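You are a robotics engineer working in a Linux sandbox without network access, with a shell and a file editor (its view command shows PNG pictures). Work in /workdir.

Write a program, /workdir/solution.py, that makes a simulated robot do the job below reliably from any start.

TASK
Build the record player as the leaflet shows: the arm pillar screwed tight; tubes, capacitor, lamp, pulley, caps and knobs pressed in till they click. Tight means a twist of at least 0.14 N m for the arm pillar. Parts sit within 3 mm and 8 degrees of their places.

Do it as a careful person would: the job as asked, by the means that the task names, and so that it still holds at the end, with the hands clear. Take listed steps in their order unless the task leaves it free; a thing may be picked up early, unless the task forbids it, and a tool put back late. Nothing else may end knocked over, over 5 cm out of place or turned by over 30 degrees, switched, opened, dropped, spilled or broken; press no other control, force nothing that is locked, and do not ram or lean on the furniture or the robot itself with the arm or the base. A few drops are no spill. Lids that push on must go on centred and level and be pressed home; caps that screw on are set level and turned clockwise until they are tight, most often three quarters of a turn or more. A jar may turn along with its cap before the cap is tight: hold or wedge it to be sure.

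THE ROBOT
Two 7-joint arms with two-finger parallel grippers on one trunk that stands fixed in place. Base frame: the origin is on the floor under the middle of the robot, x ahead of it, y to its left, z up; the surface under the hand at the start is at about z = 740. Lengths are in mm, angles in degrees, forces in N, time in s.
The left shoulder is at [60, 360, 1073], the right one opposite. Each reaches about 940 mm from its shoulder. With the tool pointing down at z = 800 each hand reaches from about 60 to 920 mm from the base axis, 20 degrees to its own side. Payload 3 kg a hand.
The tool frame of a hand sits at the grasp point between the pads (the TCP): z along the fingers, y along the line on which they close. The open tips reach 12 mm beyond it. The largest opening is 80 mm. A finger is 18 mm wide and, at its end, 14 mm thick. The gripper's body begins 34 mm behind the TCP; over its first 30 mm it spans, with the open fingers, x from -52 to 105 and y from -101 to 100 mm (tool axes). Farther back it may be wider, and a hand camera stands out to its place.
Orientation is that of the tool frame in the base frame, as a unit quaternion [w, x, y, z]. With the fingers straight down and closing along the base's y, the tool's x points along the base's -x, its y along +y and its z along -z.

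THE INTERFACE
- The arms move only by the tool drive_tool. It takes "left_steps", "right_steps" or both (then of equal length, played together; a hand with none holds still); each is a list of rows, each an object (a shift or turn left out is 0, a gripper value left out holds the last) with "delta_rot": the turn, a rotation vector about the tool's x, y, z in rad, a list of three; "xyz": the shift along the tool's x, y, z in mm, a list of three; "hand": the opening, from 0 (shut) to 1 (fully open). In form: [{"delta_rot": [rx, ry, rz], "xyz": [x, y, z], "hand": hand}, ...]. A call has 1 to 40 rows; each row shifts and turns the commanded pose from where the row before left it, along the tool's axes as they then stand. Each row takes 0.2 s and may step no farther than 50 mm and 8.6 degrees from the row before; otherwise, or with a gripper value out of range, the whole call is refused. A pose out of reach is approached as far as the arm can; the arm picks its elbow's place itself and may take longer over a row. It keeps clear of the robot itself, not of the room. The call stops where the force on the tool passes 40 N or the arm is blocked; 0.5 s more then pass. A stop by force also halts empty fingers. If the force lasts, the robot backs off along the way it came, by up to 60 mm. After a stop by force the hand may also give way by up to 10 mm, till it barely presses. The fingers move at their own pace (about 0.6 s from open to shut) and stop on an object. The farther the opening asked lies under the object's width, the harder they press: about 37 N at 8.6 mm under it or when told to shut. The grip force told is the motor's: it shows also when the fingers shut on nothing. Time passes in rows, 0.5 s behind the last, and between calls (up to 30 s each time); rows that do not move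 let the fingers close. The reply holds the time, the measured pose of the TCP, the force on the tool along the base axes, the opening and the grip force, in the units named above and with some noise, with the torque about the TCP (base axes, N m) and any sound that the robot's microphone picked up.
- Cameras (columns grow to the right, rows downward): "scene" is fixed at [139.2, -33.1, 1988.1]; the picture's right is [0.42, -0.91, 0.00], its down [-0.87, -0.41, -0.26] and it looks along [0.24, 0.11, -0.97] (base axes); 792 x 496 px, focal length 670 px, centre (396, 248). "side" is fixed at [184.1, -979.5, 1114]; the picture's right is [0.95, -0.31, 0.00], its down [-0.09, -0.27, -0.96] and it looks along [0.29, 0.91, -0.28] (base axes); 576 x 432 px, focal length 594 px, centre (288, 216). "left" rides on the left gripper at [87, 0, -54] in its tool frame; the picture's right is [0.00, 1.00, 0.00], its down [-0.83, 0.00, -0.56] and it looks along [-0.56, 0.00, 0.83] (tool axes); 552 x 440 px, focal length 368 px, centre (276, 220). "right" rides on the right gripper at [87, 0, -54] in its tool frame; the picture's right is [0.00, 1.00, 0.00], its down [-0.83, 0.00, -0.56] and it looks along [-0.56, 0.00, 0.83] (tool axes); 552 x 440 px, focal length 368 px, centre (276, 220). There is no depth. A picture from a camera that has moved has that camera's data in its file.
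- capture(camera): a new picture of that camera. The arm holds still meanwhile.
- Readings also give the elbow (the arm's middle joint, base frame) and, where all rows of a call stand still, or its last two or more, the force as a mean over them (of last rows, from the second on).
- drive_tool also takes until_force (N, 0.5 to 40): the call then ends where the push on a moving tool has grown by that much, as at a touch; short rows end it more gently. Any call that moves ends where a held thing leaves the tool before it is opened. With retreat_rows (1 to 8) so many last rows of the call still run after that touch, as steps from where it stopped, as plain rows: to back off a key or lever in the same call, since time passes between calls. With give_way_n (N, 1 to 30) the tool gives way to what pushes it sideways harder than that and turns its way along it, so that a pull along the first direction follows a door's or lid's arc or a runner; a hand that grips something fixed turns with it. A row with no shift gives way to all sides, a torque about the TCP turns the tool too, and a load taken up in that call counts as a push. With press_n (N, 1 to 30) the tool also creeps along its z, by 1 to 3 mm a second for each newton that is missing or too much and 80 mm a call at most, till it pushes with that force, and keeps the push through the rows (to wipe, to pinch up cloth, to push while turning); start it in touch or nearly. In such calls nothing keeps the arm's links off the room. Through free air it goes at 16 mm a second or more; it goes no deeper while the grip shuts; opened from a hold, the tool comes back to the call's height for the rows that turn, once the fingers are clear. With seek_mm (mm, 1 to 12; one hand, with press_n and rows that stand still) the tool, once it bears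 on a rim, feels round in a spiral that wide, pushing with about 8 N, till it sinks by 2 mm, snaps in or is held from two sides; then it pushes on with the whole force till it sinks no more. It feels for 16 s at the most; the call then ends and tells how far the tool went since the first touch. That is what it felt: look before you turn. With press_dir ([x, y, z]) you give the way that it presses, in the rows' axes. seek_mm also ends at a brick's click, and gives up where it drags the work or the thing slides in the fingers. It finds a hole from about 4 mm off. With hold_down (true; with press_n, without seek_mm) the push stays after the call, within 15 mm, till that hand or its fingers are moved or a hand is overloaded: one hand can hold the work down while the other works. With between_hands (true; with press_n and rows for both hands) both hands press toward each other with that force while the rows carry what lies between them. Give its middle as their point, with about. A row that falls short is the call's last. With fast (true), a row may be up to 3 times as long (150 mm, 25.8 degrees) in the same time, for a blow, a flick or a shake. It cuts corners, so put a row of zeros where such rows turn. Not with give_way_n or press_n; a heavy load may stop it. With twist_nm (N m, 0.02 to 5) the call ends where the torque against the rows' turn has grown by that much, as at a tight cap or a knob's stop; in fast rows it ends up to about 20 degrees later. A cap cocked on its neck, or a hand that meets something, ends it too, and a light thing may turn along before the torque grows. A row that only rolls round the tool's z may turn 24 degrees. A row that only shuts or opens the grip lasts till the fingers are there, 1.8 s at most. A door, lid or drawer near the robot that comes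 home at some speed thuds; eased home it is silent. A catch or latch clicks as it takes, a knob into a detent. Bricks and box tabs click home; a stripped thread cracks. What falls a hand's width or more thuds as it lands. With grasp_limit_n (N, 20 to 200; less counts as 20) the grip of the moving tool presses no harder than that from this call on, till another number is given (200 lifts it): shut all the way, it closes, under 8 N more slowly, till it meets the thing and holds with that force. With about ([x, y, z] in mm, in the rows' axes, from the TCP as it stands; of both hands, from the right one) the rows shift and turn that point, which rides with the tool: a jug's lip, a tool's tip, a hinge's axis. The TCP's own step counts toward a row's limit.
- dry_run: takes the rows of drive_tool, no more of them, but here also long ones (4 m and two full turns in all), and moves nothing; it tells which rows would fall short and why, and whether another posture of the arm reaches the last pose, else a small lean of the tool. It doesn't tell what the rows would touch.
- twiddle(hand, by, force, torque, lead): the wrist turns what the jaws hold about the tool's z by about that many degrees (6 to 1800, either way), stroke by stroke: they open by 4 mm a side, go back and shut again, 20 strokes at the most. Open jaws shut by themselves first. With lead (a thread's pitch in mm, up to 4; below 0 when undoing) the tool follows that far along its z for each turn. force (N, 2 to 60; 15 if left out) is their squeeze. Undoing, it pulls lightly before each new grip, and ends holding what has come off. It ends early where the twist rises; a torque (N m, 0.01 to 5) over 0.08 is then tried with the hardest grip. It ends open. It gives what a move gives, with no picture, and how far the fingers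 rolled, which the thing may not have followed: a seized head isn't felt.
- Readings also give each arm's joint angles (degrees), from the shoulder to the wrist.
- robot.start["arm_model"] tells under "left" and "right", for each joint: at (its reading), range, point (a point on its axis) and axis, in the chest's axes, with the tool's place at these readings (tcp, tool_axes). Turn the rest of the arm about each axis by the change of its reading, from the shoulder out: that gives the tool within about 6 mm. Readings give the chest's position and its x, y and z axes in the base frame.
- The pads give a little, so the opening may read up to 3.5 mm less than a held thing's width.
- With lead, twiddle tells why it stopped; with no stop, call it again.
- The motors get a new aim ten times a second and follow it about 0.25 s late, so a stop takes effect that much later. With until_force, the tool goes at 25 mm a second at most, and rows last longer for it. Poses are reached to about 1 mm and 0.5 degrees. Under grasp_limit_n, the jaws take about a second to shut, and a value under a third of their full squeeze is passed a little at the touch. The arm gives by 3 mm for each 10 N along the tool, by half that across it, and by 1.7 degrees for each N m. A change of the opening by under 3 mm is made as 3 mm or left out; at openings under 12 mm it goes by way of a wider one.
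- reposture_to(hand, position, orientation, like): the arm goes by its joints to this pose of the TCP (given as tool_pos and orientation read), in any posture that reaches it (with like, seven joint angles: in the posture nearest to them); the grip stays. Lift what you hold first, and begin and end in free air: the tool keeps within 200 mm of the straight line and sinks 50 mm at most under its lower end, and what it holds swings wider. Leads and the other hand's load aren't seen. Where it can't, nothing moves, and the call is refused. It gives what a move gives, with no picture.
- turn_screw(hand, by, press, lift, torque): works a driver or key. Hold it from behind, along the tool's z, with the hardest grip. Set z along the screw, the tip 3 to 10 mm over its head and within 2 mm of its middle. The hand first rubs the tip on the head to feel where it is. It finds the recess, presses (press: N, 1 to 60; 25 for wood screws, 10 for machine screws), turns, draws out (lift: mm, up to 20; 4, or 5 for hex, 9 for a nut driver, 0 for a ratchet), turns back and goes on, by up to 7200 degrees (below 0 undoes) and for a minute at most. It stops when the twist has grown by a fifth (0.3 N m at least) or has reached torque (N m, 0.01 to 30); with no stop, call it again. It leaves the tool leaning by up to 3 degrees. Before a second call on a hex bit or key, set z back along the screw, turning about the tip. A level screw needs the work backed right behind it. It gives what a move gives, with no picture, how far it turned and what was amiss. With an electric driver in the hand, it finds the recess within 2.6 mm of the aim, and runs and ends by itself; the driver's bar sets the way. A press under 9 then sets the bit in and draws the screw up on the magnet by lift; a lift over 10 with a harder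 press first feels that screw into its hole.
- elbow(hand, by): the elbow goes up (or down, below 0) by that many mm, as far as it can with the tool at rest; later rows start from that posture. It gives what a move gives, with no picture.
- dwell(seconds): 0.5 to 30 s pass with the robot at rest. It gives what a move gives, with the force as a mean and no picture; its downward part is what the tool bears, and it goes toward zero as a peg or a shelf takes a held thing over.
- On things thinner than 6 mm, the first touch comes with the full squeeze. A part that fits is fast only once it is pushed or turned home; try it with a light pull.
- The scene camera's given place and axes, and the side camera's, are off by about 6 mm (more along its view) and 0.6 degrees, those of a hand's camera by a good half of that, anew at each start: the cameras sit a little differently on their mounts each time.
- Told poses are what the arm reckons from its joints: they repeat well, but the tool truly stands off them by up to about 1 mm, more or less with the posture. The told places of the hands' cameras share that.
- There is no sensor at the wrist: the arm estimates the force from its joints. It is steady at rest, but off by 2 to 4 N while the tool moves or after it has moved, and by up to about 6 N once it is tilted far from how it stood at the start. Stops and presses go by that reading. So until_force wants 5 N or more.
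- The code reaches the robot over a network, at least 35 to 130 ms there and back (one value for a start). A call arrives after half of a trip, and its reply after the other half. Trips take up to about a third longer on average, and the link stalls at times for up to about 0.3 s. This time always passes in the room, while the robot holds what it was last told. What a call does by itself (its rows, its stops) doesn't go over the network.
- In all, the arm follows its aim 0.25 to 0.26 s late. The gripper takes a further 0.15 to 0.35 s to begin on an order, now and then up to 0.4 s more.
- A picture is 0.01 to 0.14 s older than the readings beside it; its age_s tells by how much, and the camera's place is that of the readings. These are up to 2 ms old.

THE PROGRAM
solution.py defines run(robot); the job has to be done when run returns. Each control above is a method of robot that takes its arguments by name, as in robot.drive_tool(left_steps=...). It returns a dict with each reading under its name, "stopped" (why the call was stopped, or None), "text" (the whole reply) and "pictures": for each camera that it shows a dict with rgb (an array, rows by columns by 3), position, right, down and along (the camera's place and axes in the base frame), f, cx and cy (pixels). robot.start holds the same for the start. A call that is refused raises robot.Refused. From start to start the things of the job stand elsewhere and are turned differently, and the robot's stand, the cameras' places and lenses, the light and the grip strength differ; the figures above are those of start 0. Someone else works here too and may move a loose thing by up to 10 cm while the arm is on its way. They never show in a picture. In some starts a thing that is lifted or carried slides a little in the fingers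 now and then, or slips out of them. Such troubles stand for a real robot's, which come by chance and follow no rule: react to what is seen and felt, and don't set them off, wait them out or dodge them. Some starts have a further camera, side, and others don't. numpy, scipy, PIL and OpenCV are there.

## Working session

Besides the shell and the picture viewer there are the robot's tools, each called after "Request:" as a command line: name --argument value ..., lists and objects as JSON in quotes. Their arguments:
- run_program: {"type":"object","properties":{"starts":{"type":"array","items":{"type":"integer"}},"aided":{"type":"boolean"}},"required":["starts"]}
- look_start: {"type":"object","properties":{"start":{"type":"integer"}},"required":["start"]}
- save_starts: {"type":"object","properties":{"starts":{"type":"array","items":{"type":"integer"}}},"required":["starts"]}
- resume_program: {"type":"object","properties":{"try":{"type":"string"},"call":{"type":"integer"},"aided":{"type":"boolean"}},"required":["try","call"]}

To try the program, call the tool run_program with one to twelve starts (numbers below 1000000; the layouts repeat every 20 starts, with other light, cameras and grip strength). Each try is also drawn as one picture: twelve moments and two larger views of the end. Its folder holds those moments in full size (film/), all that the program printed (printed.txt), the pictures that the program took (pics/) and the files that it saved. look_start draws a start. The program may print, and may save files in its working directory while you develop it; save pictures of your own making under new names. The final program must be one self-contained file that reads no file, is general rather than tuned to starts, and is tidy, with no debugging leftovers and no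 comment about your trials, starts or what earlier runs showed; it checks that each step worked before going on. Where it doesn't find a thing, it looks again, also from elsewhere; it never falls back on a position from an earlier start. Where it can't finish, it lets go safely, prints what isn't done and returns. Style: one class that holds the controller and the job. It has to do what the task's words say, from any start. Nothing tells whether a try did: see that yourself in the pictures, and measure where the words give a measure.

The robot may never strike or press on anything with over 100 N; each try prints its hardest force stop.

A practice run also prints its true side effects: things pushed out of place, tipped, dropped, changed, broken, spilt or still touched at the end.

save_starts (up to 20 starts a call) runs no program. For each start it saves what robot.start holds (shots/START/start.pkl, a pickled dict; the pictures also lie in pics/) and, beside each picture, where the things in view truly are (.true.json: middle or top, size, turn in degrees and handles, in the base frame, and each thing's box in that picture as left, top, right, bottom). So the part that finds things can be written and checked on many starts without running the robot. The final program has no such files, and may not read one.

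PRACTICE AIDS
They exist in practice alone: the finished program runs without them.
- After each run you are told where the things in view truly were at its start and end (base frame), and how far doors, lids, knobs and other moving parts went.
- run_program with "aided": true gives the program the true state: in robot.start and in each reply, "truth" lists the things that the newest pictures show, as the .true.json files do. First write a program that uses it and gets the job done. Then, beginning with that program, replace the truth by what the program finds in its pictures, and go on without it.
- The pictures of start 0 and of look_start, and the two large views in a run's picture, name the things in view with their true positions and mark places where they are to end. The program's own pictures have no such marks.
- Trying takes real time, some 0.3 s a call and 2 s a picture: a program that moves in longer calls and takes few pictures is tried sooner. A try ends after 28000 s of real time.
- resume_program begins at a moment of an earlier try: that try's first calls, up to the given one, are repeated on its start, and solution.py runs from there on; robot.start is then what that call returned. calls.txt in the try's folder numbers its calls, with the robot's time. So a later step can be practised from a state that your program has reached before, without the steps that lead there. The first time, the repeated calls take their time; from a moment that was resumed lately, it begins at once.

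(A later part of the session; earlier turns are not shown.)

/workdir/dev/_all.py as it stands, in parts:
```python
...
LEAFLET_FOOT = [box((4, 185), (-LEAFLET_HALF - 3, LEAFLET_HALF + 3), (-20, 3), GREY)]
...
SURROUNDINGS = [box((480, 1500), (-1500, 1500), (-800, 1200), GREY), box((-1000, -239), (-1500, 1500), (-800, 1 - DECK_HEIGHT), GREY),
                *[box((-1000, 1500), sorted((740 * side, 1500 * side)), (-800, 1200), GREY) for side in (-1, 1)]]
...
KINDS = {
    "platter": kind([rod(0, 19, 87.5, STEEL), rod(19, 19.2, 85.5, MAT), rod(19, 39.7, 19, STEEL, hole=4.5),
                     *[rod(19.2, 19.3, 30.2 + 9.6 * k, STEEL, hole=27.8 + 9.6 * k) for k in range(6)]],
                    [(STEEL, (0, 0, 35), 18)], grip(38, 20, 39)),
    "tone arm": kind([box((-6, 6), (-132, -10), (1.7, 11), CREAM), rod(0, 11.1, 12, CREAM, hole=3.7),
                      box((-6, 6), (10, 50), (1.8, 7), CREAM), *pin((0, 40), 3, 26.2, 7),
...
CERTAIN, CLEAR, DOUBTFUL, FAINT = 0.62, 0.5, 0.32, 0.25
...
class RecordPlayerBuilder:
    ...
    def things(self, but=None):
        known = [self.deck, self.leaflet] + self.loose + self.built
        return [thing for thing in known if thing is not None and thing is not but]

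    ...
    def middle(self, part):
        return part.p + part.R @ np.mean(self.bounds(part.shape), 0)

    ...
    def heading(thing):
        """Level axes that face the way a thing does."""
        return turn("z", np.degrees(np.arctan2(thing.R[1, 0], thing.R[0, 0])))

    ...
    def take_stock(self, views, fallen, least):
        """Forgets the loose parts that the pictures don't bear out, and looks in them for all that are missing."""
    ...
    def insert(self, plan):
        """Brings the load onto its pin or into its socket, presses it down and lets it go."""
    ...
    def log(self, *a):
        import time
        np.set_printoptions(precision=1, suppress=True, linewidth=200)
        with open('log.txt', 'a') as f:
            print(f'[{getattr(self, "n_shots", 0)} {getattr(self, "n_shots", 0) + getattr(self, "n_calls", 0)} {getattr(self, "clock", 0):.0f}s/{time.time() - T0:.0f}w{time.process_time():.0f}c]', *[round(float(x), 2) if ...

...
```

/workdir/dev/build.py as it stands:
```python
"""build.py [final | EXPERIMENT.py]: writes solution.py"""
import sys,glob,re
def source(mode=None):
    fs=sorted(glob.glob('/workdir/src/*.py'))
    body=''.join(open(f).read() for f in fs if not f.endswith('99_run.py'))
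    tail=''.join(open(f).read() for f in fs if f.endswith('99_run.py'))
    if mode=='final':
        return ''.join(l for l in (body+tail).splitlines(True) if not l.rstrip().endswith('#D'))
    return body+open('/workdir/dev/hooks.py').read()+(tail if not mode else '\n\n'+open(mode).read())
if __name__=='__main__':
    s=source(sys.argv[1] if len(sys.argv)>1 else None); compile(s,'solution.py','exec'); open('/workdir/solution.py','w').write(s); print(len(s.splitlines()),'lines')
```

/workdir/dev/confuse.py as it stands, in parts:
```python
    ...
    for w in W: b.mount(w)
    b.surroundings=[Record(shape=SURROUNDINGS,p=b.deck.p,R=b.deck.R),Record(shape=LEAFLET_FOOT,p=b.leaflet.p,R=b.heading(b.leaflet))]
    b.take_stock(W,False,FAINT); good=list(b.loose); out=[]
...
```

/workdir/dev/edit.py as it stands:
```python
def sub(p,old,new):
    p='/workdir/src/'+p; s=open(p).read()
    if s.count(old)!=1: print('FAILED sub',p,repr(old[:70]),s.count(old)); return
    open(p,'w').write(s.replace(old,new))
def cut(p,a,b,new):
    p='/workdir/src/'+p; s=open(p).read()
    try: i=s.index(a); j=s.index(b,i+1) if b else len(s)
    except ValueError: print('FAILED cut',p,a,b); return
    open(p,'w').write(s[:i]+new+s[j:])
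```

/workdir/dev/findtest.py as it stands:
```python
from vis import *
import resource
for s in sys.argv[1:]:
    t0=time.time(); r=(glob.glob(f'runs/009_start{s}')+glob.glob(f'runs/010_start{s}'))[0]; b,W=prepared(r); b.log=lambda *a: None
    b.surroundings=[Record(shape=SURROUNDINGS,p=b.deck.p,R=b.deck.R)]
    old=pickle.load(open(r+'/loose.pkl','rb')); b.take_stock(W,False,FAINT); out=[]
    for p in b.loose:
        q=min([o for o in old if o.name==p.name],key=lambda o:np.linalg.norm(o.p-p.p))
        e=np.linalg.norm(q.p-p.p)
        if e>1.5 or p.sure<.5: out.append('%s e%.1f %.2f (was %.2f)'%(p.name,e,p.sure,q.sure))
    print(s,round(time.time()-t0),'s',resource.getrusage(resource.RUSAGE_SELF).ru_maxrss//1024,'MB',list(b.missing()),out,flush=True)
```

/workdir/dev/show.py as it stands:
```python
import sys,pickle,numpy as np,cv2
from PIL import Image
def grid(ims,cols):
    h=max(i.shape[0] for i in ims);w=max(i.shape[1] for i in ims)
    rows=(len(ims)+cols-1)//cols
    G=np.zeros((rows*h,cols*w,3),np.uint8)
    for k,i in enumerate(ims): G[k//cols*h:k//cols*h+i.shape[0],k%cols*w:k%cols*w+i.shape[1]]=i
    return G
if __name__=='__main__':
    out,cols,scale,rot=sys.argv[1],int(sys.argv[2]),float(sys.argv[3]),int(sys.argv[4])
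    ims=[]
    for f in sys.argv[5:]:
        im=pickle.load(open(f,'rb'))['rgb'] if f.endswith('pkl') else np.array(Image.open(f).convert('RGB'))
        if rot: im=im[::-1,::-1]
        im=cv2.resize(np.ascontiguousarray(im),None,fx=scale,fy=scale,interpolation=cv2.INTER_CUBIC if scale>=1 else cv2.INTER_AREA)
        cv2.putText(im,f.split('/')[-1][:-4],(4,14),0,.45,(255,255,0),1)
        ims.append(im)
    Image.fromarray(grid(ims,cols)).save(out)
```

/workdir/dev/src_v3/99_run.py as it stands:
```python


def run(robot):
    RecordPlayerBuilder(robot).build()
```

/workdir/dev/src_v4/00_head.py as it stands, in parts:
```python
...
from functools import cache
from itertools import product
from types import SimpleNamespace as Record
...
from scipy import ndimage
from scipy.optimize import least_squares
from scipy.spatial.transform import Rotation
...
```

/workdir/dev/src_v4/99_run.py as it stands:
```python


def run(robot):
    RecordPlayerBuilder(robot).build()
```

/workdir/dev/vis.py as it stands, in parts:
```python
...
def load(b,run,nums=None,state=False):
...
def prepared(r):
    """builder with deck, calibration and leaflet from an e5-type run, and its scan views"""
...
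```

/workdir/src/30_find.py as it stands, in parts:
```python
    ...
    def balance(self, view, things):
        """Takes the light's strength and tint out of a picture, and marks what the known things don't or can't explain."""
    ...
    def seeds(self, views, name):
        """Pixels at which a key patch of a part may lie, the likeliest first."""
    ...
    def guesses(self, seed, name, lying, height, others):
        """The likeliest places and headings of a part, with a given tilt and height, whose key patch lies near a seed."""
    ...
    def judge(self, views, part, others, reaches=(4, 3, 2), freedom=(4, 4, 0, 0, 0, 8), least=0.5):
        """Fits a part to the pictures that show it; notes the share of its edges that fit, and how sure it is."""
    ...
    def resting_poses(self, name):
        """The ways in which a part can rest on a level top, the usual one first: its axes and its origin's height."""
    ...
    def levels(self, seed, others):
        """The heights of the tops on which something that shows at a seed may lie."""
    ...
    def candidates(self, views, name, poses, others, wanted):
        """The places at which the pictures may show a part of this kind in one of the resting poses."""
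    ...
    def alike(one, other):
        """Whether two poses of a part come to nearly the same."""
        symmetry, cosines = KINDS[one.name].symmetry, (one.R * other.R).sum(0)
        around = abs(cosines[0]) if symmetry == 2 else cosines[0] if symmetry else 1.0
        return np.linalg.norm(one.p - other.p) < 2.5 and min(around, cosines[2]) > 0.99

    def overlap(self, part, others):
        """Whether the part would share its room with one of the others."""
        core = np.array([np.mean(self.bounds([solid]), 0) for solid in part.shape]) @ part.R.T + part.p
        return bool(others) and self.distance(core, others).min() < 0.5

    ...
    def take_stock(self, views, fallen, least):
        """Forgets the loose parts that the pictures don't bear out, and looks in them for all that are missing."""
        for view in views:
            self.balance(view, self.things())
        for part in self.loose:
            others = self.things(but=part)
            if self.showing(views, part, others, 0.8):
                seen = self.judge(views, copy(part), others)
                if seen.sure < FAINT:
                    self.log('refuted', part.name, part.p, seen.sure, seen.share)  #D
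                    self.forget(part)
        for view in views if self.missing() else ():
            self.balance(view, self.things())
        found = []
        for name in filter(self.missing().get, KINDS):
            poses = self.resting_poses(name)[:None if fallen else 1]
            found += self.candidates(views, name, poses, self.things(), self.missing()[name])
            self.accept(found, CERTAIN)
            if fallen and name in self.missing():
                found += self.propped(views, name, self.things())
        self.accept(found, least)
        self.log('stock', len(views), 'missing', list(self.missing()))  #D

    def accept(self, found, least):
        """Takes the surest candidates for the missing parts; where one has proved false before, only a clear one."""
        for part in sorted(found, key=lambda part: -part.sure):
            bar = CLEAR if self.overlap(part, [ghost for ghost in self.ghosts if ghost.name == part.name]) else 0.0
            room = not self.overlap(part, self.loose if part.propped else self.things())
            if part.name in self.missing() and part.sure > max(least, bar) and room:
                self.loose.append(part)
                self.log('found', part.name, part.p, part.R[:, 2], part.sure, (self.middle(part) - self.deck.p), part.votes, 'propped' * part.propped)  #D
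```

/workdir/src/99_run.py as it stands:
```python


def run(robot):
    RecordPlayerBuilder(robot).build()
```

```bash
cd /workdir; for r in runs/0{09,10,18,19,21,22,24,26,27}*; do echo -n "$(basename $r):$(ls $r | grep -c shot_) "; done; echo; df -h /workdir | tail -1; ls runs/025_start101 runs/025_start101/pics | head -20
```

```text
009_start0:34 009_start1:34 009_start2:34 009_start3:34 009_start4:34 009_start5:34 009_start6:34 009_start7:34 009_start8:34 009_start9:34 010_start10:34 010_start11:34 010_start12:34 010_start13:34 010_start14:34 010_start15:34 010_start16:34 010_start17:34 010_start18:34 010_start19:34 018_start15:0 018_start16:0 018_start7:0 018_start8:0 019_start8:0 021_start0:0 021_start1:0 021_start2:0 021_start3:0 021_start4:0 021_start5:0 022_start3:0 022_start5:0 022_start6:0 022_start7:403 022_start8:0 022_start9:0 024_start10:0 024_start13:0 024_start16:0 024_start17:0 024_start18:0 024_start19:0 026_start200:0 026_start202:288 026_start203:0 026_start205:0 026_start207:351 026_start208:121 027_start221:254 027_start224:237 027_start226:244 027_start229:180 027_start231:251 027_start234:269 
/dev/vda        252G  6.1G   76G   8% /
runs/025_start101:
calls.txt
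film
film.png
pics
printed.txt
solution.py

runs/025_start101/pics:
000_left.json
000_left.png
000_right.json
000_right.png
000_scene.json
000_scene.png
000_side.json
000_side.png
006_left.json
006_left.png
009_left.json
```

```bash
cd /workdir; python - <<'EOF'
s=open('dev/confuse.py').read()
a=s.index("    ns=[int"); c=s.index("    b.surroundings=")
body=s[a:c]
s=s[:a]+"    if r[5:8] in('009','010'):\n        b,W=prepared(r); b.log=lambda *a:None; old=pickle.load(open(r+'/loose.pkl','rb')); b.loose=[]\n    else:\n"+''.join('    '+l for l in body.splitlines(True))+s[c:]
open('dev/confuse.py','w').write(s)
EOF
export ALL=0
nohup python dev/confuse.py 009_start{0,1,2,3,4,5,6,7,8,9} 026_start202 026_start207 > /tmp/c1.txt 2>&1 &
nohup python dev/confuse.py 010_start{11,12,13,14,15,16,17,18,19} 022_start7 026_start208 > /tmp/c2.txt 2>&1 &
sleep 240; cat /tmp/c1.txt /tmp/c2.txt
```

```text
009_start0 108 [] FALSE tube 0.39 on [ 194. -416.  -45.] (true 0.62); FALSE arm pillar 0.39 on ['tube 0.62'] (true 0.66); FALSE arm rest 0.42 on [ 152. -512.  -62.] (true 0.58); FALSE arm rest 0.39 on [-165.  485.  -62.] (true 0.58)
009_start1 87 [] arm pillar e2.7 0.53; bearing e0.2 0.46; FALSE arm pillar 0.48 on ['tube 0.72'] (true 0.53); FALSE arm pillar 0.44 on ['tube 0.65'] (true 0.53); FALSE arm rest 0.52 on ['tube 0.72'] (true 0.68); FALSE arm rest 0.47 on ['tube 0.72'] (true 0.68); FALSE counterweight 0.41 on ['tube 0.72'] (true 0.73)
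010_start11 115 [] FALSE arm pillar 0.42 on ['tube 0.52'] (true 0.54); FALSE arm rest 0.44 on ['tube 0.55'] (true 0.74); FALSE arm rest 0.39 on ['tube 0.52'] (true 0.74)
010_start12 106 [] FALSE arm pillar 0.46 on ['tube 0.59'] (true 0.57); FALSE arm pillar 0.39 on ['tube 0.66'] (true 0.57)
```

```bash
sleep 545; cat /tmp/c1.txt /tmp/c2.txt | wc -l
```

```text
14
```

```bash
sleep 480; cat /tmp/c1.txt /tmp/c2.txt | sed -E 's/FALSE [a-z ]+ 0\.(3[0-9]|4[0-4]) on [^;]*(; |$)//g' | cut -c1-420; pgrep -f confuse.py
```

```text
009_start0 108 [] 
009_start1 87 [] arm pillar e2.7 0.53; bearing e0.2 0.46; FALSE arm pillar 0.48 on ['tube 0.72'] (true 0.53); FALSE arm rest 0.52 on ['tube 0.72'] (true 0.68); FALSE arm rest 0.47 on ['tube 0.72'] (true 0.68); 
009_start2 108 [] FALSE arm pillar 0.52 on ['tube 0.70'] (true 0.62); 
009_start3 123 [] 
009_start4 111 [] FALSE arm pillar 0.55 on ['tube 0.73'] (true 0.58); FALSE arm rest 0.54 on ['tube 0.73'] (true 0.60)
009_start5 106 [] 
009_start6 116 [] capacitor e0.1 0.45; counterweight e0.2 0.44; 
009_start7 112 [] FALSE arm pillar 0.53 on ['tube 0.59'] (true 0.55); 
009_start8 119 [] tube e0.6 0.50; tube e0.4 0.47; 
009_start9 113 [] arm pillar e0.5 0.49; pivot cap e1.7 0.49; counterweight e0.2 0.44; arm rest e0.2 0.42; 
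026_start202 108 [] arm pillar e35.1 0.55; capacitor e0.3 0.46; pulley e0.5 0.45; speed knob e0.2 0.37
010_start11 115 [] 
010_start12 106 [] FALSE arm pillar 0.46 on ['tube 0.59'] (true 0.57); 
010_start13 119 [] capacitor e0.3 0.50; tube e0.7 0.49; 
010_start14 115 [] capacitor e1.5 0.47; FALSE arm pillar 0.53 on ['tube 0.63'] (true 0.55); FALSE arm pillar 0.49 on ['tube 0.67'] (true 0.55); FALSE arm rest 0.46 on ['tube 0.63'] (true 0.63); 
010_start15 110 [] FALSE arm pillar 0.55 on ['tube 0.59'] (true 0.58); 
010_start16 124 [] arm pillar e0.3 0.49
010_start17 119 [] FALSE arm pillar 0.47 on ['tube 0.52'] (true 0.60); FALSE control knob 0.45 on ['arm pillar 0.60'] (true 0.74)
010_start18 117 [] 
010_start19 112 ['tube'] arm pillar e2.0 0.47; FALSE tube 0.63 on [-174.  192.  -45.] (true 0.68); 
Traceback (most recent call last):
  File "/workdir/dev/confuse.py", line 11, in <module>
    for n in (ns[0],ns[-1]):
              ~~^^^
IndexError: list index out of range
7120
```

```bash
cd /workdir; tail -2 /tmp/c1.txt | cut -c1-400; cat > dev/t.py <<'EOF'
from vis import *
r='runs/010_start19'; b,W=prepared(r); b.log=lambda *a:print(*a); b.loose=[]
print([(p.p,p.sure) for p in pickle.load(open(r+'/loose.pkl','rb')) if p.name=='tube'])
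b.surroundings=[Record(shape=SURROUNDINGS,p=b.deck.p,R=b.deck.R),Record(shape=LEAFLET_FOOT,p=b.leaflet.p,R=b.heading(b.leaflet))]
old=b.candidates
def spy(views,name,poses,others,wanted):
    f=old(views,name,poses,others,wanted)
    if name in('tube',): print(name,[(p.p,round(p.sure,2)) for p in f])
    return f
b.candidates=spy
sl=b.shortlist
def spy2(views,found,others,count,**o):
    if found and found[0].name=='tube': print('  raw',[(p.p.round(),round(p.sure,2)) for p in sorted(found,key=lambda p:-p.sure)[:14]])
    return sl(views,found,others,count,**o)
b.shortlist=spy2
b.take_stock(W,False,FAINT)
EOF
python dev/t.py | cut -c1-900
```

```text
026_start202 108 [] arm pillar e35.1 0.55; capacitor e0.3 0.46; pulley e0.5 0.45; speed knob e0.2 0.37
026_start207 131 [] tube e2.5 0.53; arm rest e1.7 0.49; pulley e0.7 0.46; arm pillar e0.4 0.46; pivot cap e0.7 0.46; FALSE arm pillar 0.42 on ['tube 0.53'] (true 0.46); FALSE arm pillar 0.40 on ['tube 0.54'] (true 0.46); FALSE arm rest 0.46 on [  -0. -505.  -62.] (true 0.49)
[(array([410.99, 346.13, 757.85]), 0.6354821229503597), (array([401.31, 291.68, 757.85]), 0.6017386268565361)]
found platter [608.21 414.7  740.55] [0. 0. 1.] 0.8300041012778305 [ 32.95 314.89 -42.15] False 
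found tone arm [ 573.59 -147.05  740.55] [0. 0. 1.] 0.846045120546775 [ -54.82 -271.62  -48.9 ] False 
found idler wheel [384.82 162.68 740.55] [0. 0. 1.] 0.666377480341427 [-190.43   62.87  -56.95] False 
  raw [(array([411., 346., 758.]), 0.67), (array([412., 346., 758.]), 0.64), (array([ 615., -290.,  758.]), 0.2), (array([ 624., -274.,  758.]), 0.17), (array([ 623., -295.,  758.]), 0.16), (array([ 638., -275.,  758.]), 0.15)]
tube [(array([411.44, 346.19, 757.85]), 0.68), (array([ 615.57, -292.86,  757.85]), 0.21)]
found tube [411.44 346.19 757.85] [ 0.58 -0.81 -0.07] 0.6807667222564325 [-142.47  216.88  -47.25] False 
found spindle cap [757.78 245.21 740.55] [0. 0. 1.] 0.8595414128593012 [182.52 145.4  -54.08] 0.4 
found speed knob [ 465.44 -323.5   740.55] [0. 0. 1.] 0.7176140841862019 [-109.81 -423.31  -53.12] 0.8 
found control knob [ 380.38 -256.48  740.55] [0. 0. 1.] 0.8897534754496693 [-194.87 -356.29  -52.77] 0.4 
found control knob [ 823.8  -230.74  740.55] [0. 0. 1.] 0.8560731525473764 [ 248.55 -330.55  -52.77] 0.4 
found bearing [385.46 388.2  740.55] [0. 0. 1.] 0.6867996853507361 [-189.79  288.39  -51.55] False 
found pivot cap [ 563.88 -395.14  740.55] [0. 0. 1.] 0.6926844336318944 [ -11.37 -494.95  -53.52] 0.2 
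found pulley [455.07 402.36 740.55] [0. 0. 1.] 0.6807925088545806 [-120.18  302.55  -53.12] 0.8 
found lamp [ 443.59 -390.19  749.55] [-0.69  0.73  0.  ] 0.6335824949673217 [-139.62 -481.56  -53.  ] False 
found counterweight [ 699.79 -156.55  740.55] [0. 0. 1.] 0.7505341840894934 [ 124.54 -256.36  -54.85] False 
found arm rest [ 629.51 -289.54  740.55] [0. 0. 1.] 0.6031678848244055 [  54.26 -389.35  -40.1 ] False 
found transformer [746.11  50.05 740.55] [0. 0. 1.] 0.5654830264789771 [170.86 -49.76 -42.25] False 
found capacitor [391.24 -23.41 756.55] [-0.77  0.63  0.  ] 0.5265265502119265 [-206.16 -105.12  -46.  ] False 
found arm pillar [ 792.02 -148.01  753.85] [-0.87 -0.49  0.  ] 0.4674210211735264 [ 190.68 -262.64  -48.7 ] False 
stock 16 missing ['tube']
```

```bash
cd /workdir; pkill -f confuse.py; cat > dev/t2.py <<'EOF'
import sys; sys.path.insert(0,'/workdir/dev')
from edit import *
sub('30_find.py','''        for view in views if self.missing() else ():
            self.balance(view, self.things())
        found = []
        for name in filter(self.missing().get, KINDS):
            poses = self.resting_poses(name)[:None if fallen else 1]
            found += self.candidates(views, name, poses, self.things(), self.missing()[name])
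            self.accept(found, CERTAIN)
''','''        found, much_changed = [], True
        for name in filter(self.missing().get, KINDS):
            for view in views if much_changed else ():
                self.balance(view, self.things())
            poses, much_changed = self.resting_poses(name)[:None if fallen else 1], name == "platter"
            found += self.candidates(views, name, poses, self.things(), self.missing()[name])
            self.accept(found, CERTAIN)
''')
cut('30_find.py','    def accept(',None,'''    def admissible(self, part, least):
        """Whether a candidate is sure enough and has room; where one has proved false before, it has to be clear."""
        bar = CLEAR if self.overlap(part, [ghost for ghost in self.ghosts if ghost.name == part.name]) else 0.0
        return part.sure > max(least, bar) and not self.overlap(part, self.loose if part.propped else self.things())

    def accept(self, found, least):
        """Takes the surest set of candidates for the missing parts in which no two share their room."""
        missing = self.missing()
        found = [part for part in found if part.name in missing and self.admissible(part, least)]
        if found:
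            kinds = [[part.name == name for part in found] for name in missing]
            clashes = [[part is one or part is other for part in found]
                       for one, other in permutations(found, 2) if self.overlap(one, [other])]
            limits = LinearConstraint(kinds + clashes, ub=[*missing.values()] + [1] * len(clashes))
            taken = milp([-part.sure ** 3 for part in found], integrality=1, bounds=(0, 1), constraints=limits).x
            self.loose += compress(found, taken > 0.5)
            [self.log('found', part.name, part.p, part.R[:, 2], part.sure, (self.middle(part) - self.deck.p), part.votes, 'propped' * part.propped) for part in compress(found, taken > 0.5)]  #D
''')
sub('00_head.py','from itertools import product','from itertools import compress, permutations, product')
sub('00_head.py','from scipy.optimize import least_squares','from scipy.optimize import LinearConstraint, least_squares, milp')
EOF
python dev/t2.py; python -c "import scipy; print(scipy.__version__)"; sed -i 's/R=b.deck.R)\]$/R=b.deck.R),Record(shape=LEAFLET_FOOT,p=b.leaflet.p,R=b.heading(b.leaflet))]/' dev/findtest.py; tail -5 src/30_find.py | cut -c1-100; export ALL=0
nohup python dev/findtest.py 19 0 1 2 3 4 5 6 7 8 > /tmp/c1.txt 2>&1 &
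nohup python dev/findtest.py 9 11 12 13 14 15 16 17 18 > /tmp/c2.txt 2>&1 &
sleep 530; cat /tmp/c1.txt /tmp/c2.txt
```

```text
1.16.1
                       for one, other in permutations(found, 2) if self.overlap(one, [other])]
            limits = LinearConstraint(kinds + clashes, ub=[*missing.values()] + [1] * len(clashes))
            taken = milp([-part.sure ** 3 for part in found], integrality=1, bounds=(0, 1), constrai
            self.loose += compress(found, taken > 0.5)
            [self.log('found', part.name, part.p, part.R[:, 2], part.sure, (self.middle(part) - self
19 58 s 330 MB ['tube'] ['arm pillar e2.0 0.47 (was 0.50)']
0 54 s 359 MB [] []
1 42 s 365 MB [] ['arm pillar e2.7 0.53 (was 0.53)', 'bearing e0.2 0.46 (was 0.51)']
2 58 s 369 MB [] []
3 71 s 372 MB [] []
4 59 s 375 MB [] []
5 53 s 379 MB [] []
6 58 s 384 MB [] ['capacitor e0.1 0.45 (was 0.46)', 'counterweight e0.2 0.44 (was 0.43)']
7 57 s 388 MB [] []
9 70 s 339 MB [] ['arm pillar e0.5 0.49 (was 0.55)', 'pivot cap e1.7 0.49 (was 0.54)', 'arm rest e0.2 0.42 (was 0.51)', 'counterweight e0.2 0.44 (was 0.46)']
11 61 s 358 MB [] []
12 58 s 364 MB [] []
13 66 s 369 MB [] ['capacitor e0.3 0.50 (was 0.58)', 'tube e0.7 0.49 (was 0.52)']
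14 69 s 373 MB [] ['capacitor e1.5 0.47 (was 0.41)']
15 61 s 377 MB [] []
16 67 s 381 MB [] ['capacitor e1.7 0.57 (was 0.60)', 'arm pillar e0.3 0.49 (was 0.51)']
17 61 s 384 MB [] []
```

```bash
cd /workdir; pkill -f findtest.py; cat > dev/t2.py <<'EOF'
import sys; sys.path.insert(0,'/workdir/dev')
from edit import *
sub('30_find.py','''        found, much_changed = [], True
        for name in filter(self.missing().get, KINDS):
            for view in views if much_changed else ():
                self.balance(view, self.things())
            poses, much_changed = self.resting_poses(name)[:None if fallen else 1], name == "platter"
''','''        for view in views if self.missing() else ():
            self.balance(view, self.things())
        found = []
        for name in filter(self.missing().get, KINDS):
            poses = self.resting_poses(name)[:None if fallen else 1]
''')
sub('30_find.py','''        found = []
        for seed in self.seeds(views, name)[:40]:
            certain = [part for part in found if part.sure > CERTAIN]
            if len(certain) >= wanted:
                break
            for top, (R, height) in product(self.levels(seed, others + certain), poses):
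                for part in self.guesses(seed, name, R, top + height, others):
                    if not any(self.alike(part, old) for old in found) and not self.overlap(part, certain):
                        found.append(self.judge(views, part, others))
''','''        found, certain = [], []
        for seed in self.seeds(views, name)[:40]:
            for top, (R, height) in product(self.levels(seed, others + certain), poses):
                for part in self.guesses(seed, name, R, top + height, others):
                    if not any(self.alike(part, old) for old in found) and not self.overlap(part, certain):
                        found.append(self.judge(views, part, others))
            for part in sorted(found, key=lambda part: -part.sure):
                certain += [part] * (part.sure > CERTAIN and not self.overlap(part, certain))
            if len(certain) >= wanted:
                break
''')
EOF
python dev/t2.py; export ALL=0
nohup sh -c "python dev/findtest.py 19 8 18 0; python dev/plantest.py 0 1 2 3 4 5 6 7 8 9" > /tmp/c1.txt 2>&1 &
nohup python dev/plantest.py 11 12 13 14 15 16 17 18 19 > /tmp/c2.txt 2>&1 &
sleep 540; cat /tmp/c1.txt /tmp/c2.txt
```

```text
19 65 s 330 MB [] ['arm pillar e2.0 0.47 (was 0.50)']
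8 55 s 358 MB [] ['tube e0.6 0.50 (was 0.50)', 'tube e0.4 0.47 (was 0.40)']
18 59 s 365 MB [] []
0 50 s 368 MB [] []
0 162 s: RELAY tube r 90 c21.0 h18 e8 w30 g8/4; RELAY lamp l -2 c25.8 h12 e-8 w23 g8/8
1 147 s: RELAY tube l 105 c20.6 h14 e8 w30 g3/8; RELAY lamp r 90 c22.9 h12 e5 w18 g8/8; RELAY arm pillar l -75 c13.1 h5 e-2 w27 g8/8; RELAY tone arm r 5 c15.3 h21 e0 w6 g8/8
11 146 s: arm pillar r 80 c9.4 h28 e8 w27 g6/8
12 109 s: RELAY lamp r -70 c22.4 h12 e-7 w18 g8/8; tone arm l 0 c7.5 h14 e0 w12 g8/8
13 140 s: capacitor r 60 c8.2 h42 e7 w32 g3/8; tube l -65 c6.0 h41 e-5 w27 g4/8; RELAY tube r 140 c13.2 h11 e2 w30 g8/8; RELAY lamp r -95 c23.4 h12 e-5 w18 g8/8; RELAY tone arm r -5 c15.3 h21 e0 w6 g8/8
14 109 s: RELAY capacitor l -28 c14.9 h29 e0 w57 g8/8
```

```bash
sleep 540; cat /tmp/c1.txt /tmp/c2.txt | tail -n +7
```

```text
2 123 s: RELAY lamp r -50 c21.5 h13 e-8 w18 g8/8; RELAY tone arm r 5 c15.6 h21 e0 w6 g8/8
3 205 s: capacitor l 65 c6.6 h27 e5 w32 g3/6; RELAY tube r 105 c15.7 h36 e7 w27 g6/8; RELAY lamp r -65 c21.5 h12 e-7 w18 g8/8; arm pillar r 75 c8.2 h28 e8 w27 g3/8; RELAY tone arm r -10 c17.0 h22 e0 w6 g8/8
4 151 s: RELAY tube l 100 c15.5 h18 e5 w30 g4/8; RELAY tube l -90 c18.5 h12 e-5 w30 g6/8
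11 146 s: arm pillar r 80 c9.4 h28 e8 w27 g6/8
12 109 s: RELAY lamp r -70 c22.4 h12 e-7 w18 g8/8; tone arm l 0 c7.5 h14 e0 w12 g8/8
13 140 s: capacitor r 60 c8.2 h42 e7 w32 g3/8; tube l -65 c6.0 h41 e-5 w27 g4/8; RELAY tube r 140 c13.2 h11 e2 w30 g8/8; RELAY lamp r -95 c23.4 h12 e-5 w18 g8/8; RELAY tone arm r -5 c15.3 h21 e0 w6 g8/8
14 109 s: RELAY capacitor l -28 c14.9 h29 e0 w57 g8/8
15 126 s: RELAY tone arm r 20 c16.9 h23 e0 w6 g8/8
16 133 s: RELAY tube r 105 c18.0 h14 e8 w30 g3/8; RELAY lamp l 56 c25.8 h12 e-8 w23 g8/8
17 114 s: RELAY lamp r 115 c23.9 h10 e7 w18 g8/8; arm pillar r 80 c7.7 h20 e5 w27 g8/8; RELAY tone arm r 5 c14.2 h21 e0 w6 g8/8
18 134 s: arm pillar r -70 c7.8 h30 e-8 w27 g8/8; RELAY tone arm r 30 c17.9 h23 e0 w6 g8/8
```

```bash
sleep 330; tail -n 4 /tmp/c1.txt; tail -n 2 /tmp/c2.txt; pgrep -f plantest
```

```text
3 205 s: capacitor l 65 c6.6 h27 e5 w32 g3/6; RELAY tube r 105 c15.7 h36 e7 w27 g6/8; RELAY lamp r -65 c21.5 h12 e-7 w18 g8/8; arm pillar r 75 c8.2 h28 e8 w27 g3/8; RELAY tone arm r -10 c17.0 h22 e0 w6 g8/8
4 151 s: RELAY tube l 100 c15.5 h18 e5 w30 g4/8; RELAY tube l -90 c18.5 h12 e-5 w30 g6/8
5 136 s: tube l 60 c7.7 h41 e7 w27 g8/8; RELAY lamp l 39 c25.5 h12 e-6 w23 g8/8; RELAY tone arm r -5 c15.0 h21 e0 w6 g8/8
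6 133 s: arm pillar r -75 c8.4 h32 e-7 w27 g8/8; RELAY tone arm l 10 c15.9 h22 e0 w6 g8/8
18 134 s: arm pillar r -70 c7.8 h30 e-8 w27 g8/8; RELAY tone arm r 30 c17.9 h23 e0 w6 g8/8
19 152 s: RELAY tube l -80 c12.8 h17 e0 w30 g8/8; RELAY tube l -85 c15.1 h13 e0 w30 g8/8
7334
```

```bash
cd /workdir; pkill -f plantest; python dev/build.py
```

```text
2172 lines
```

Request:
run_program --starts '[313,317,303,316,301,304]' --aided true

```text
start 313: the program ran to its end; ended at 2079 s after 1281 calls; force stops 0; side effects: none; picture: runs/028_start313/film.png
truly, at the start (base frame, mm): idler wheel middle [503.0, 331.0, 745.0], turned 174.0 degrees; platter bearing middle [556.0, 465.0, 750.0], turned -43.0 degrees; platter middle [760.0, 334.0, 760.0], turned -87.0 degrees; output transformer middle [801.0, -410.0, 760.0], turned -143.0 degrees; arm rest middle [599.0, -281.0, 762.0], turned -127.0 degrees; tone arm middle [576.0, -221.0, 753.0], turned -87.0 degrees; counterweight middle [499.0, -308.0, 747.0], turned -68.0 degrees; motor pulley middle [454.0, 406.0, 749.0], turned 109.0 degrees; spindle cap middle [467.0, -9.0, 748.0], turned -7.0 degrees; amplifier tube middle [605.0, 283.0, 755.0], turned -18.0 degrees; amplifier tube middle [448.0, 69.0, 755.0], turned -47.0 degrees; capacitor middle [554.0, -466.0, 756.0], turned -10.0 degrees; pilot lamp middle [493.0, -404.0, 749.0], turned 174.0 degrees; arm pillar middle [727.0, -480.0, 753.0], turned -78.0 degrees; pivot cap middle [451.0, -100.0, 748.0], turned -26.0 degrees; control knob middle [540.0, -377.0, 749.0], turned 164.0 degrees
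truly, at the end (base frame, mm): idler wheel middle [601.0, 8.0, 811.0], turned 55.0 degrees; platter bearing middle [601.0, 68.0, 812.0], turned -92.0 degrees; platter middle [600.0, 68.0, 827.0], turned -105.0 degrees; output transformer middle [717.0, -29.0, 822.0], turned -90.0 degrees; arm rest middle [575.0, -122.0, 824.0], turned -90.0 degrees; tone arm middle [627.0, -122.0, 851.0], turned -90.0 degrees; counterweight middle [727.0, -122.0, 854.0], turned -47.0 degrees; motor pulley middle [622.0, 28.0, 811.0], turned 27.0 degrees; spindle cap middle [601.0, 68.0, 855.0], turned -97.0 degrees; amplifier tube middle [721.0, 90.0, 839.0], turned 97.0 degrees; amplifier tube middle [721.0, 140.0, 839.0], turned 75.0 degrees; capacitor middle [720.0, 35.0, 831.0], turned -66.0 degrees; pilot lamp middle [661.0, -60.0, 814.0], turned 6.0 degrees; arm pillar middle [687.0, -122.0, 832.0], turned -45.0 degrees; pivot cap middle [687.0, -122.0, 859.0], turned -26.0 degrees; control knob middle [525.0, -60.0, 811.0], turned -146.0 degrees
All 18 parts are fitted; the arm pillar was tightened to 0.25 N m.

start 317: the program ran to its end; ended at 1953 s after 1216 calls; force stops 0; side effects: none; picture: runs/028_start317/film.png
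truly, at the start (base frame, mm): idler wheel middle [490.0, 291.0, 745.0], turned 38.0 degrees; platter bearing middle [396.0, 265.0, 750.0], turned -41.0 degrees; platter middle [693.0, 442.0, 760.0], turned -110.0 degrees; output transformer middle [764.0, -301.0, 760.0], turned -27.0 degrees; arm rest middle [648.0, -286.0, 762.0], turned -99.0 degrees; tone arm middle [585.0, -190.0, 753.0], turned -89.0 degrees; counterweight middle [536.0, -321.0, 747.0], turned -106.0 degrees; motor pulley middle [386.0, 92.0, 749.0], turned 17.0 degrees; spindle cap middle [428.0, 520.0, 748.0], turned -23.0 degrees; amplifier tube middle [444.0, 451.0, 755.0], turned 17.0 degrees; amplifier tube middle [595.0, 275.0, 755.0], turned 109.0 degrees; capacitor middle [594.0, -394.0, 756.0], turned 101.0 degrees; pilot lamp middle [596.0, -289.0, 749.0], turned 63.0 degrees; arm pillar middle [741.0, -205.0, 753.0], turned 73.0 degrees; pivot cap middle [407.0, -269.0, 748.0], turned -125.0 degrees; control knob middle [744.0, -59.0, 749.0], turned 162.0 degrees
truly, at the end (base frame, mm): platter bearing middle [551.0, 118.0, 812.0], turned -152.0 degrees; platter middle [550.0, 118.0, 827.0], turned -140.0 degrees; output transformer middle [667.0, 21.0, 822.0], turned 90.0 degrees; arm rest middle [525.0, -72.0, 824.0], turned -90.0 degrees; tone arm middle [578.0, -72.0, 851.0], turned -90.0 degrees; counterweight middle [677.0, -73.0, 854.0], turned -76.0 degrees; motor pulley middle [572.0, 78.0, 811.0], turned 68.0 degrees; spindle cap middle [551.0, 118.0, 855.0], turned -113.0 degrees; amplifier tube middle [671.0, 140.0, 839.0], turned 39.0 degrees; amplifier tube middle [671.0, 190.0, 839.0], turned 51.0 degrees; capacitor middle [671.0, 86.0, 830.0], turned -59.0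 degrees; pilot lamp middle [611.0, -10.0, 814.0], turned 9.0 degrees; arm pillar middle [637.0, -72.0, 832.0], turned -75.0 degrees; pivot cap middle [637.0, -72.0, 859.0], turned -64.0 degrees; control knob middle [475.0, -10.0, 811.0], turned -138.0 degrees; control knob middle [519.0, -10.0, 811.0], turned 59.0 degrees
All 18 parts are fitted; the arm pillar was tightened to 0.25 N m.

start 303: the program ran to its end; ended at 2034 s after 1206 calls; force stops 0; side effects: none; picture: runs/028_start303/film.png
truly, at the start (base frame, mm): idler wheel middle [405.0, 261.0, 745.0], turned 59.0 degrees; platter bearing middle [329.0, 173.0, 750.0], turned -87.0 degrees; platter middle [637.0, 330.0, 760.0], turned 158.0 degrees; output transformer middle [366.0, -322.0, 760.0], turned -125.0 degrees; arm rest middle [316.0, -186.0, 762.0], turned -177.0 degrees; tone arm middle [502.0, -251.0, 753.0], turned 94.0 degrees; counterweight middle [542.0, -480.0, 747.0], turned 43.0 degrees; motor pulley middle [464.0, 354.0, 749.0], turned -56.0 degrees; spindle cap middle [309.0, -109.0, 748.0], turned 16.0 degrees; amplifier tube middle [301.0, 366.0, 755.0], turned -122.0 degrees; amplifier tube middle [439.0, 468.0, 755.0], turned -53.0 degrees; capacitor middle [411.0, -407.0, 756.0], turned -13.0 degrees; pilot lamp middle [406.0, -456.0, 749.0], turned -14.0 degrees; arm pillar middle [596.0, -313.0, 753.0], turned -174.0 degrees; pivot cap middle [485.0, -457.0, 748.0], turned 72.0 degrees; control knob middle [682.0, -352.0, 749.0], turned -152.0 degrees
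truly, at the end (base frame, mm): platter middle [451.0, 18.0, 827.0], turned 118.0 degrees; output transformer middle [567.0, -77.0, 822.0], turned -90.0 degrees; arm rest middle [426.0, -172.0, 824.0], turned 90.0 degrees; tone arm middle [478.0, -172.0, 851.0], turned -91.0 degrees; counterweight middle [576.0, -173.0, 854.0], turned 73.0 degrees; spindle cap middle [451.0, 18.0, 855.0], turned 136.0 degrees; amplifier tube middle [571.0, 90.0, 839.0], turned 56.0 degrees; amplifier tube middle [571.0, 40.0, 839.0], turned 40.0 degrees; capacitor middle [572.0, -14.0, 830.0], turned 32.0 degrees; pilot lamp middle [511.0, -110.0, 814.0], turned -31.0 degrees; arm pillar middle [537.0, -172.0, 832.0], turned -66.0 degrees; pivot cap middle [537.0, -172.0, 859.0], turned 117.0 degrees; control knob middle [419.0, -110.0, 811.0], turned -122.0 degrees; control knob middle [375.0, -110.0, 811.0], turned 87.0 degrees; speed knob middle [465.0, -110.0, 811.0], turned 11.0 degrees
All 18 parts are fitted; the arm pillar was tightened to 0.25 N m.

start 316: the program ran to its end; ended at 2046 s after 1242 calls; force stops 0; side effects: none; picture: runs/028_start316/film.png
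truly, at the start (base frame, mm): idler wheel middle [371.0, 94.0, 745.0], turned 2.0 degrees; platter bearing middle [458.0, 156.0, 750.0], turned 120.0 degrees; platter middle [691.0, 302.0, 760.0], turned 3.0 degrees; output transformer middle [809.0, -489.0, 760.0], turned 119.0 degrees; arm rest middle [664.0, -552.0, 762.0], turned 97.0 degrees; tone arm middle [494.0, -373.0, 753.0], turned 106.0 degrees; counterweight middle [409.0, -125.0, 747.0], turned -75.0 degrees; motor pulley middle [633.0, 164.0, 749.0], turned -110.0 degrees; spindle cap middle [435.0, 209.0, 748.0], turned -147.0 degrees; amplifier tube middle [382.0, -3.0, 755.0], turned -92.0 degrees; amplifier tube middle [414.0, 332.0, 755.0], turned 85.0 degrees; capacitor middle [626.0, -615.0, 756.0], turned 177.0 degrees; pilot lamp middle [402.0, -234.0, 749.0], turned -43.0 degrees; arm pillar middle [447.0, -638.0, 753.0], turned 42.0 degrees; pivot cap middle [753.0, -203.0, 748.0], turned -153.0 degrees; control knob middle [579.0, -463.0, 749.0], turned 47.0 degrees
truly, at the end (base frame, mm): idler wheel middle [551.0, -93.0, 811.0], turned -38.0 degrees; platter bearing middle [551.0, -32.0, 812.0], turned 80.0 degrees; platter middle [551.0, -32.0, 827.0], turned -37.0 degrees; output transformer middle [667.0, -129.0, 822.0], turned 90.0 degrees; arm rest middle [526.0, -222.0, 824.0], turned -90.0 degrees; tone arm middle [578.0, -222.0, 851.0], turned -90.0 degrees; counterweight middle [677.0, -222.0, 854.0], turned -105.0 degrees; spindle cap middle [551.0, -32.0, 855.0], turned -168.0 degrees; amplifier tube middle [671.0, 40.0, 839.0], turned 28.0 degrees; amplifier tube middle [671.0, -10.0, 839.0], turned 51.0 degrees; capacitor middle [672.0, -66.0, 831.0], turned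 -61.0 degrees; pilot lamp middle [611.0, -160.0, 814.0], turned -165.0 degrees; arm pillar middle [637.0, -222.0, 832.0], turned -27.0 degrees; pivot cap middle [637.0, -222.0, 859.0], turned -96.0 degrees; control knob middle [519.0, -160.0, 811.0], turned 87.0 degrees; control knob middle [475.0, -160.0, 811.0], turned -26.0 degrees
All 18 parts are fitted; the arm pillar was tightened to 0.25 N m.

start 301: the program ran to its end; ended at 2414 s after 1454 calls; force stops 0; side effects: none; picture: runs/028_start301/film.png
truly, at the start (base frame, mm): idler wheel middle [541.0, 312.0, 745.0], turned -7.0 degrees; platter bearing middle [399.0, 441.0, 750.0], turned -12.0 degrees; platter middle [696.0, 293.0, 760.0], turned 163.0 degrees; output transformer middle [463.0, -424.0, 760.0], turned 7.0 degrees; arm rest middle [680.0, -381.0, 762.0], turned -18.0 degrees; tone arm middle [591.0, -262.0, 753.0], turned -88.0 degrees; counterweight middle [518.0, -345.0, 747.0], turned 106.0 degrees; motor pulley middle [534.0, 175.0, 749.0], turned -142.0 degrees; spindle cap middle [510.0, 452.0, 748.0], turned -146.0 degrees; amplifier tube middle [399.0, 206.0, 755.0], turned -144.0 degrees; amplifier tube middle [391.0, -41.0, 755.0], turned 101.0 degrees; capacitor middle [673.0, -554.0, 756.0], turned 68.0 degrees; pilot lamp middle [504.0, -545.0, 749.0], turned 152.0 degrees; arm pillar middle [399.0, -116.0, 753.0], turned -9.0 degrees; pivot cap middle [433.0, -476.0, 748.0], turned 7.0 degrees; control knob middle [763.0, -328.0, 749.0], turned -60.0 degrees
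truly, at the end (base frame, mm): idler wheel middle [551.0, -42.0, 811.0], turned -117.0 degrees; platter bearing middle [551.0, 18.0, 812.0], turned -72.0 degrees; platter middle [550.0, 18.0, 827.0], turned 133.0 degrees; output transformer middle [667.0, -78.0, 822.0], turned -90.0 degrees; arm rest middle [525.0, -172.0, 824.0], turned 90.0 degrees; tone arm middle [577.0, -172.0, 851.0], turned -90.0 degrees; counterweight middle [676.0, -172.0, 854.0], turned 127.0 degrees; spindle cap middle [551.0, 18.0, 855.0], turned 144.0 degrees; amplifier tube middle [671.0, 40.0, 839.0], turned 50.0 degrees; amplifier tube middle [671.0, 90.0, 839.0], turned 63.0 degrees; capacitor middle [671.0, -14.0, 830.0], turned -50.0 degrees; pilot lamp middle [611.0, -110.0, 814.0], turned 11.0 degrees; arm pillar middle [637.0, -172.0, 832.0], turned -100.0 degrees; pivot cap middle [637.0, -172.0, 859.0], turned 57.0 degrees; control knob middle [475.0, -110.0, 811.0], turned -31.0 degrees; control knob middle [519.0, -110.0, 811.0], turned -117.0 degrees
All 18 parts are fitted; the arm pillar was tightened to 0.25 N m.

start 304: the program ran to its end; ended at 1946 s after 1183 calls; force stops 0; side effects: none; picture: runs/028_start304/film.png
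truly, at the start (base frame, mm): idler wheel middle [458.0, 342.0, 745.0], turned -131.0 degrees; platter bearing middle [469.0, 499.0, 750.0], turned -161.0 degrees; platter middle [812.0, 427.0, 760.0], turned -149.0 degrees; output transformer middle [689.0, -426.0, 760.0], turned -71.0 degrees; arm rest middle [449.0, 7.0, 762.0], turned 21.0 degrees; tone arm middle [568.0, -272.0, 753.0], turned -90.0 degrees; counterweight middle [474.0, -187.0, 747.0], turned -50.0 degrees; motor pulley middle [449.0, 403.0, 749.0], turned -87.0 degrees; spindle cap middle [646.0, 385.0, 748.0], turned 47.0 degrees; amplifier tube middle [453.0, 183.0, 755.0], turned 37.0 degrees; amplifier tube middle [626.0, 278.0, 755.0], turned -153.0 degrees; capacitor middle [599.0, -482.0, 756.0], turned 149.0 degrees; pilot lamp middle [480.0, -353.0, 749.0], turned 117.0 degrees; arm pillar middle [677.0, -353.0, 753.0], turned -131.0 degrees; pivot cap middle [847.0, -237.0, 748.0], turned 35.0 degrees; control knob middle [792.0, -278.0, 749.0], turned 36.0 degrees
truly, at the end (base frame, mm): idler wheel middle [601.0, 57.0, 811.0], turned 60.0 degrees; platter bearing middle [601.0, 118.0, 812.0], turned 140.0 degrees; platter middle [601.0, 118.0, 827.0], turned -139.0 degrees; output transformer middle [717.0, 21.0, 822.0], turned -90.0 degrees; arm rest middle [575.0, -72.0, 824.0], turned 90.0 degrees; tone arm middle [628.0, -72.0, 851.0], turned -90.0 degrees; counterweight middle [727.0, -72.0, 854.0], turned -122.0 degrees; motor pulley middle [622.0, 78.0, 811.0], turned -156.0 degrees; spindle cap middle [601.0, 118.0, 855.0], turned 17.0 degrees; amplifier tube middle [721.0, 190.0, 839.0], turned 65.0 degrees; amplifier tube middle [721.0, 140.0, 839.0], turned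 51.0 degrees; capacitor middle [721.0, 86.0, 831.0], turned -94.0 degrees; pilot lamp middle [661.0, -10.0, 814.0], turned -120.0 degrees; arm pillar middle [687.0, -72.0, 832.0], turned -45.0 degrees; pivot cap middle [687.0, -72.0, 859.0], turned -95.0 degrees; control knob middle [569.0, -10.0, 811.0], turned 36.0 degrees
All 18 parts are fitted; the arm pillar was tightened to 0.25 N m.
```

```bash
cd /workdir; for s in 313 317 303 316 301 304; do echo "== $s"; grep -h "TROUBLE\|refuted\|   !\|inspect\|high carry\|reversed" runs/028_start$s/log.txt | cut -c1-170 | awk '!/inspect/ || /aside [2-9]/ || /h [2-9]/ || /askew [4-9]/'; tail -1 runs/028_start$s/log.txt | cut -c1-40; done
```

```text
== 313
[63 439 670s/936w135c]    ! drive_tool stopped in row 1 (right hand): it sank and bears again, or is held from two sides; the commanded pose is now the measured one heard
[105 941 1494s/1918w271c]    ! drive_tool stopped in row 1 (right hand): it sank and bears again, or is held from two sides; the commanded pose is now the measured one ['
[139 1243 2019s/2519w321c] inspect pivot cap 0.61 0.75 h 2.17 aside 0.9 askew 1.57 5
[140 1265 2058s/2568w322c]     after [ 0
== 317
[63 433 652s/911w146c]    ! drive_tool stopped in row 1 (right hand): it sank and bears again, or is held from two sides; the commanded pose is now the measured one ['pre
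[134 1198 1927s/2355w301c]     after [-0
== 303
[65 436 674s/900w140c]    ! drive_tool stopped in row 1 (left hand): it sank and bears again, or is held from two sides; the commanded pose is now the measured one ['pres
[136 1184 2001s/2503w385c]    ! drive_tool stopped in row 1 (right hand): it sank and bears again, or is held from two sides; the commanded pose is now the measured one [
[136 1188 2010s/2535w385c]     after [-0
== 316
[63 425 659s/892w133c]    ! drive_tool stopped in row 1 (right hand): it sank and bears again, or is held from two sides; the commanded pose is now the measured one ['pre
[121 1051 1767s/2216w305c]    ! drive_tool stopped in row 1 (right hand): it sank and bears again, or is held from two sides; the commanded pose is now the measured one [
[127 1109 1858s/2309w320c]    ! drive_tool stopped in row 1 (right hand): it sank and bears again, or is held from two sides; the commanded pose is now the measured one [
[139 1224 2022s/2489w333c]     after [-0
== 301
[182 1436 2391s/2840w432c]     after [ 0
== 304
[65 435 695s/884w120c]    ! drive_tool stopped in row 1 (right hand): it sank and bears again, or is held from two sides; the commanded pose is now the measured one ['pre
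[80 638 1064s/1311w206c]    high carry
[106 923 1484s/1796w235c]    ! drive_tool stopped in row 1 (right hand): it sank and bears again, or is held from two sides; the commanded pose is now the measured one ['
[119 1049 1756s/2130w255c]    ! drive_tool stopped in row 1 (right hand): it sank and bears again, or is held from two sides; the commanded pose is now the measured one [
[131 1165 1920s/2312w264c]     after [-0
```

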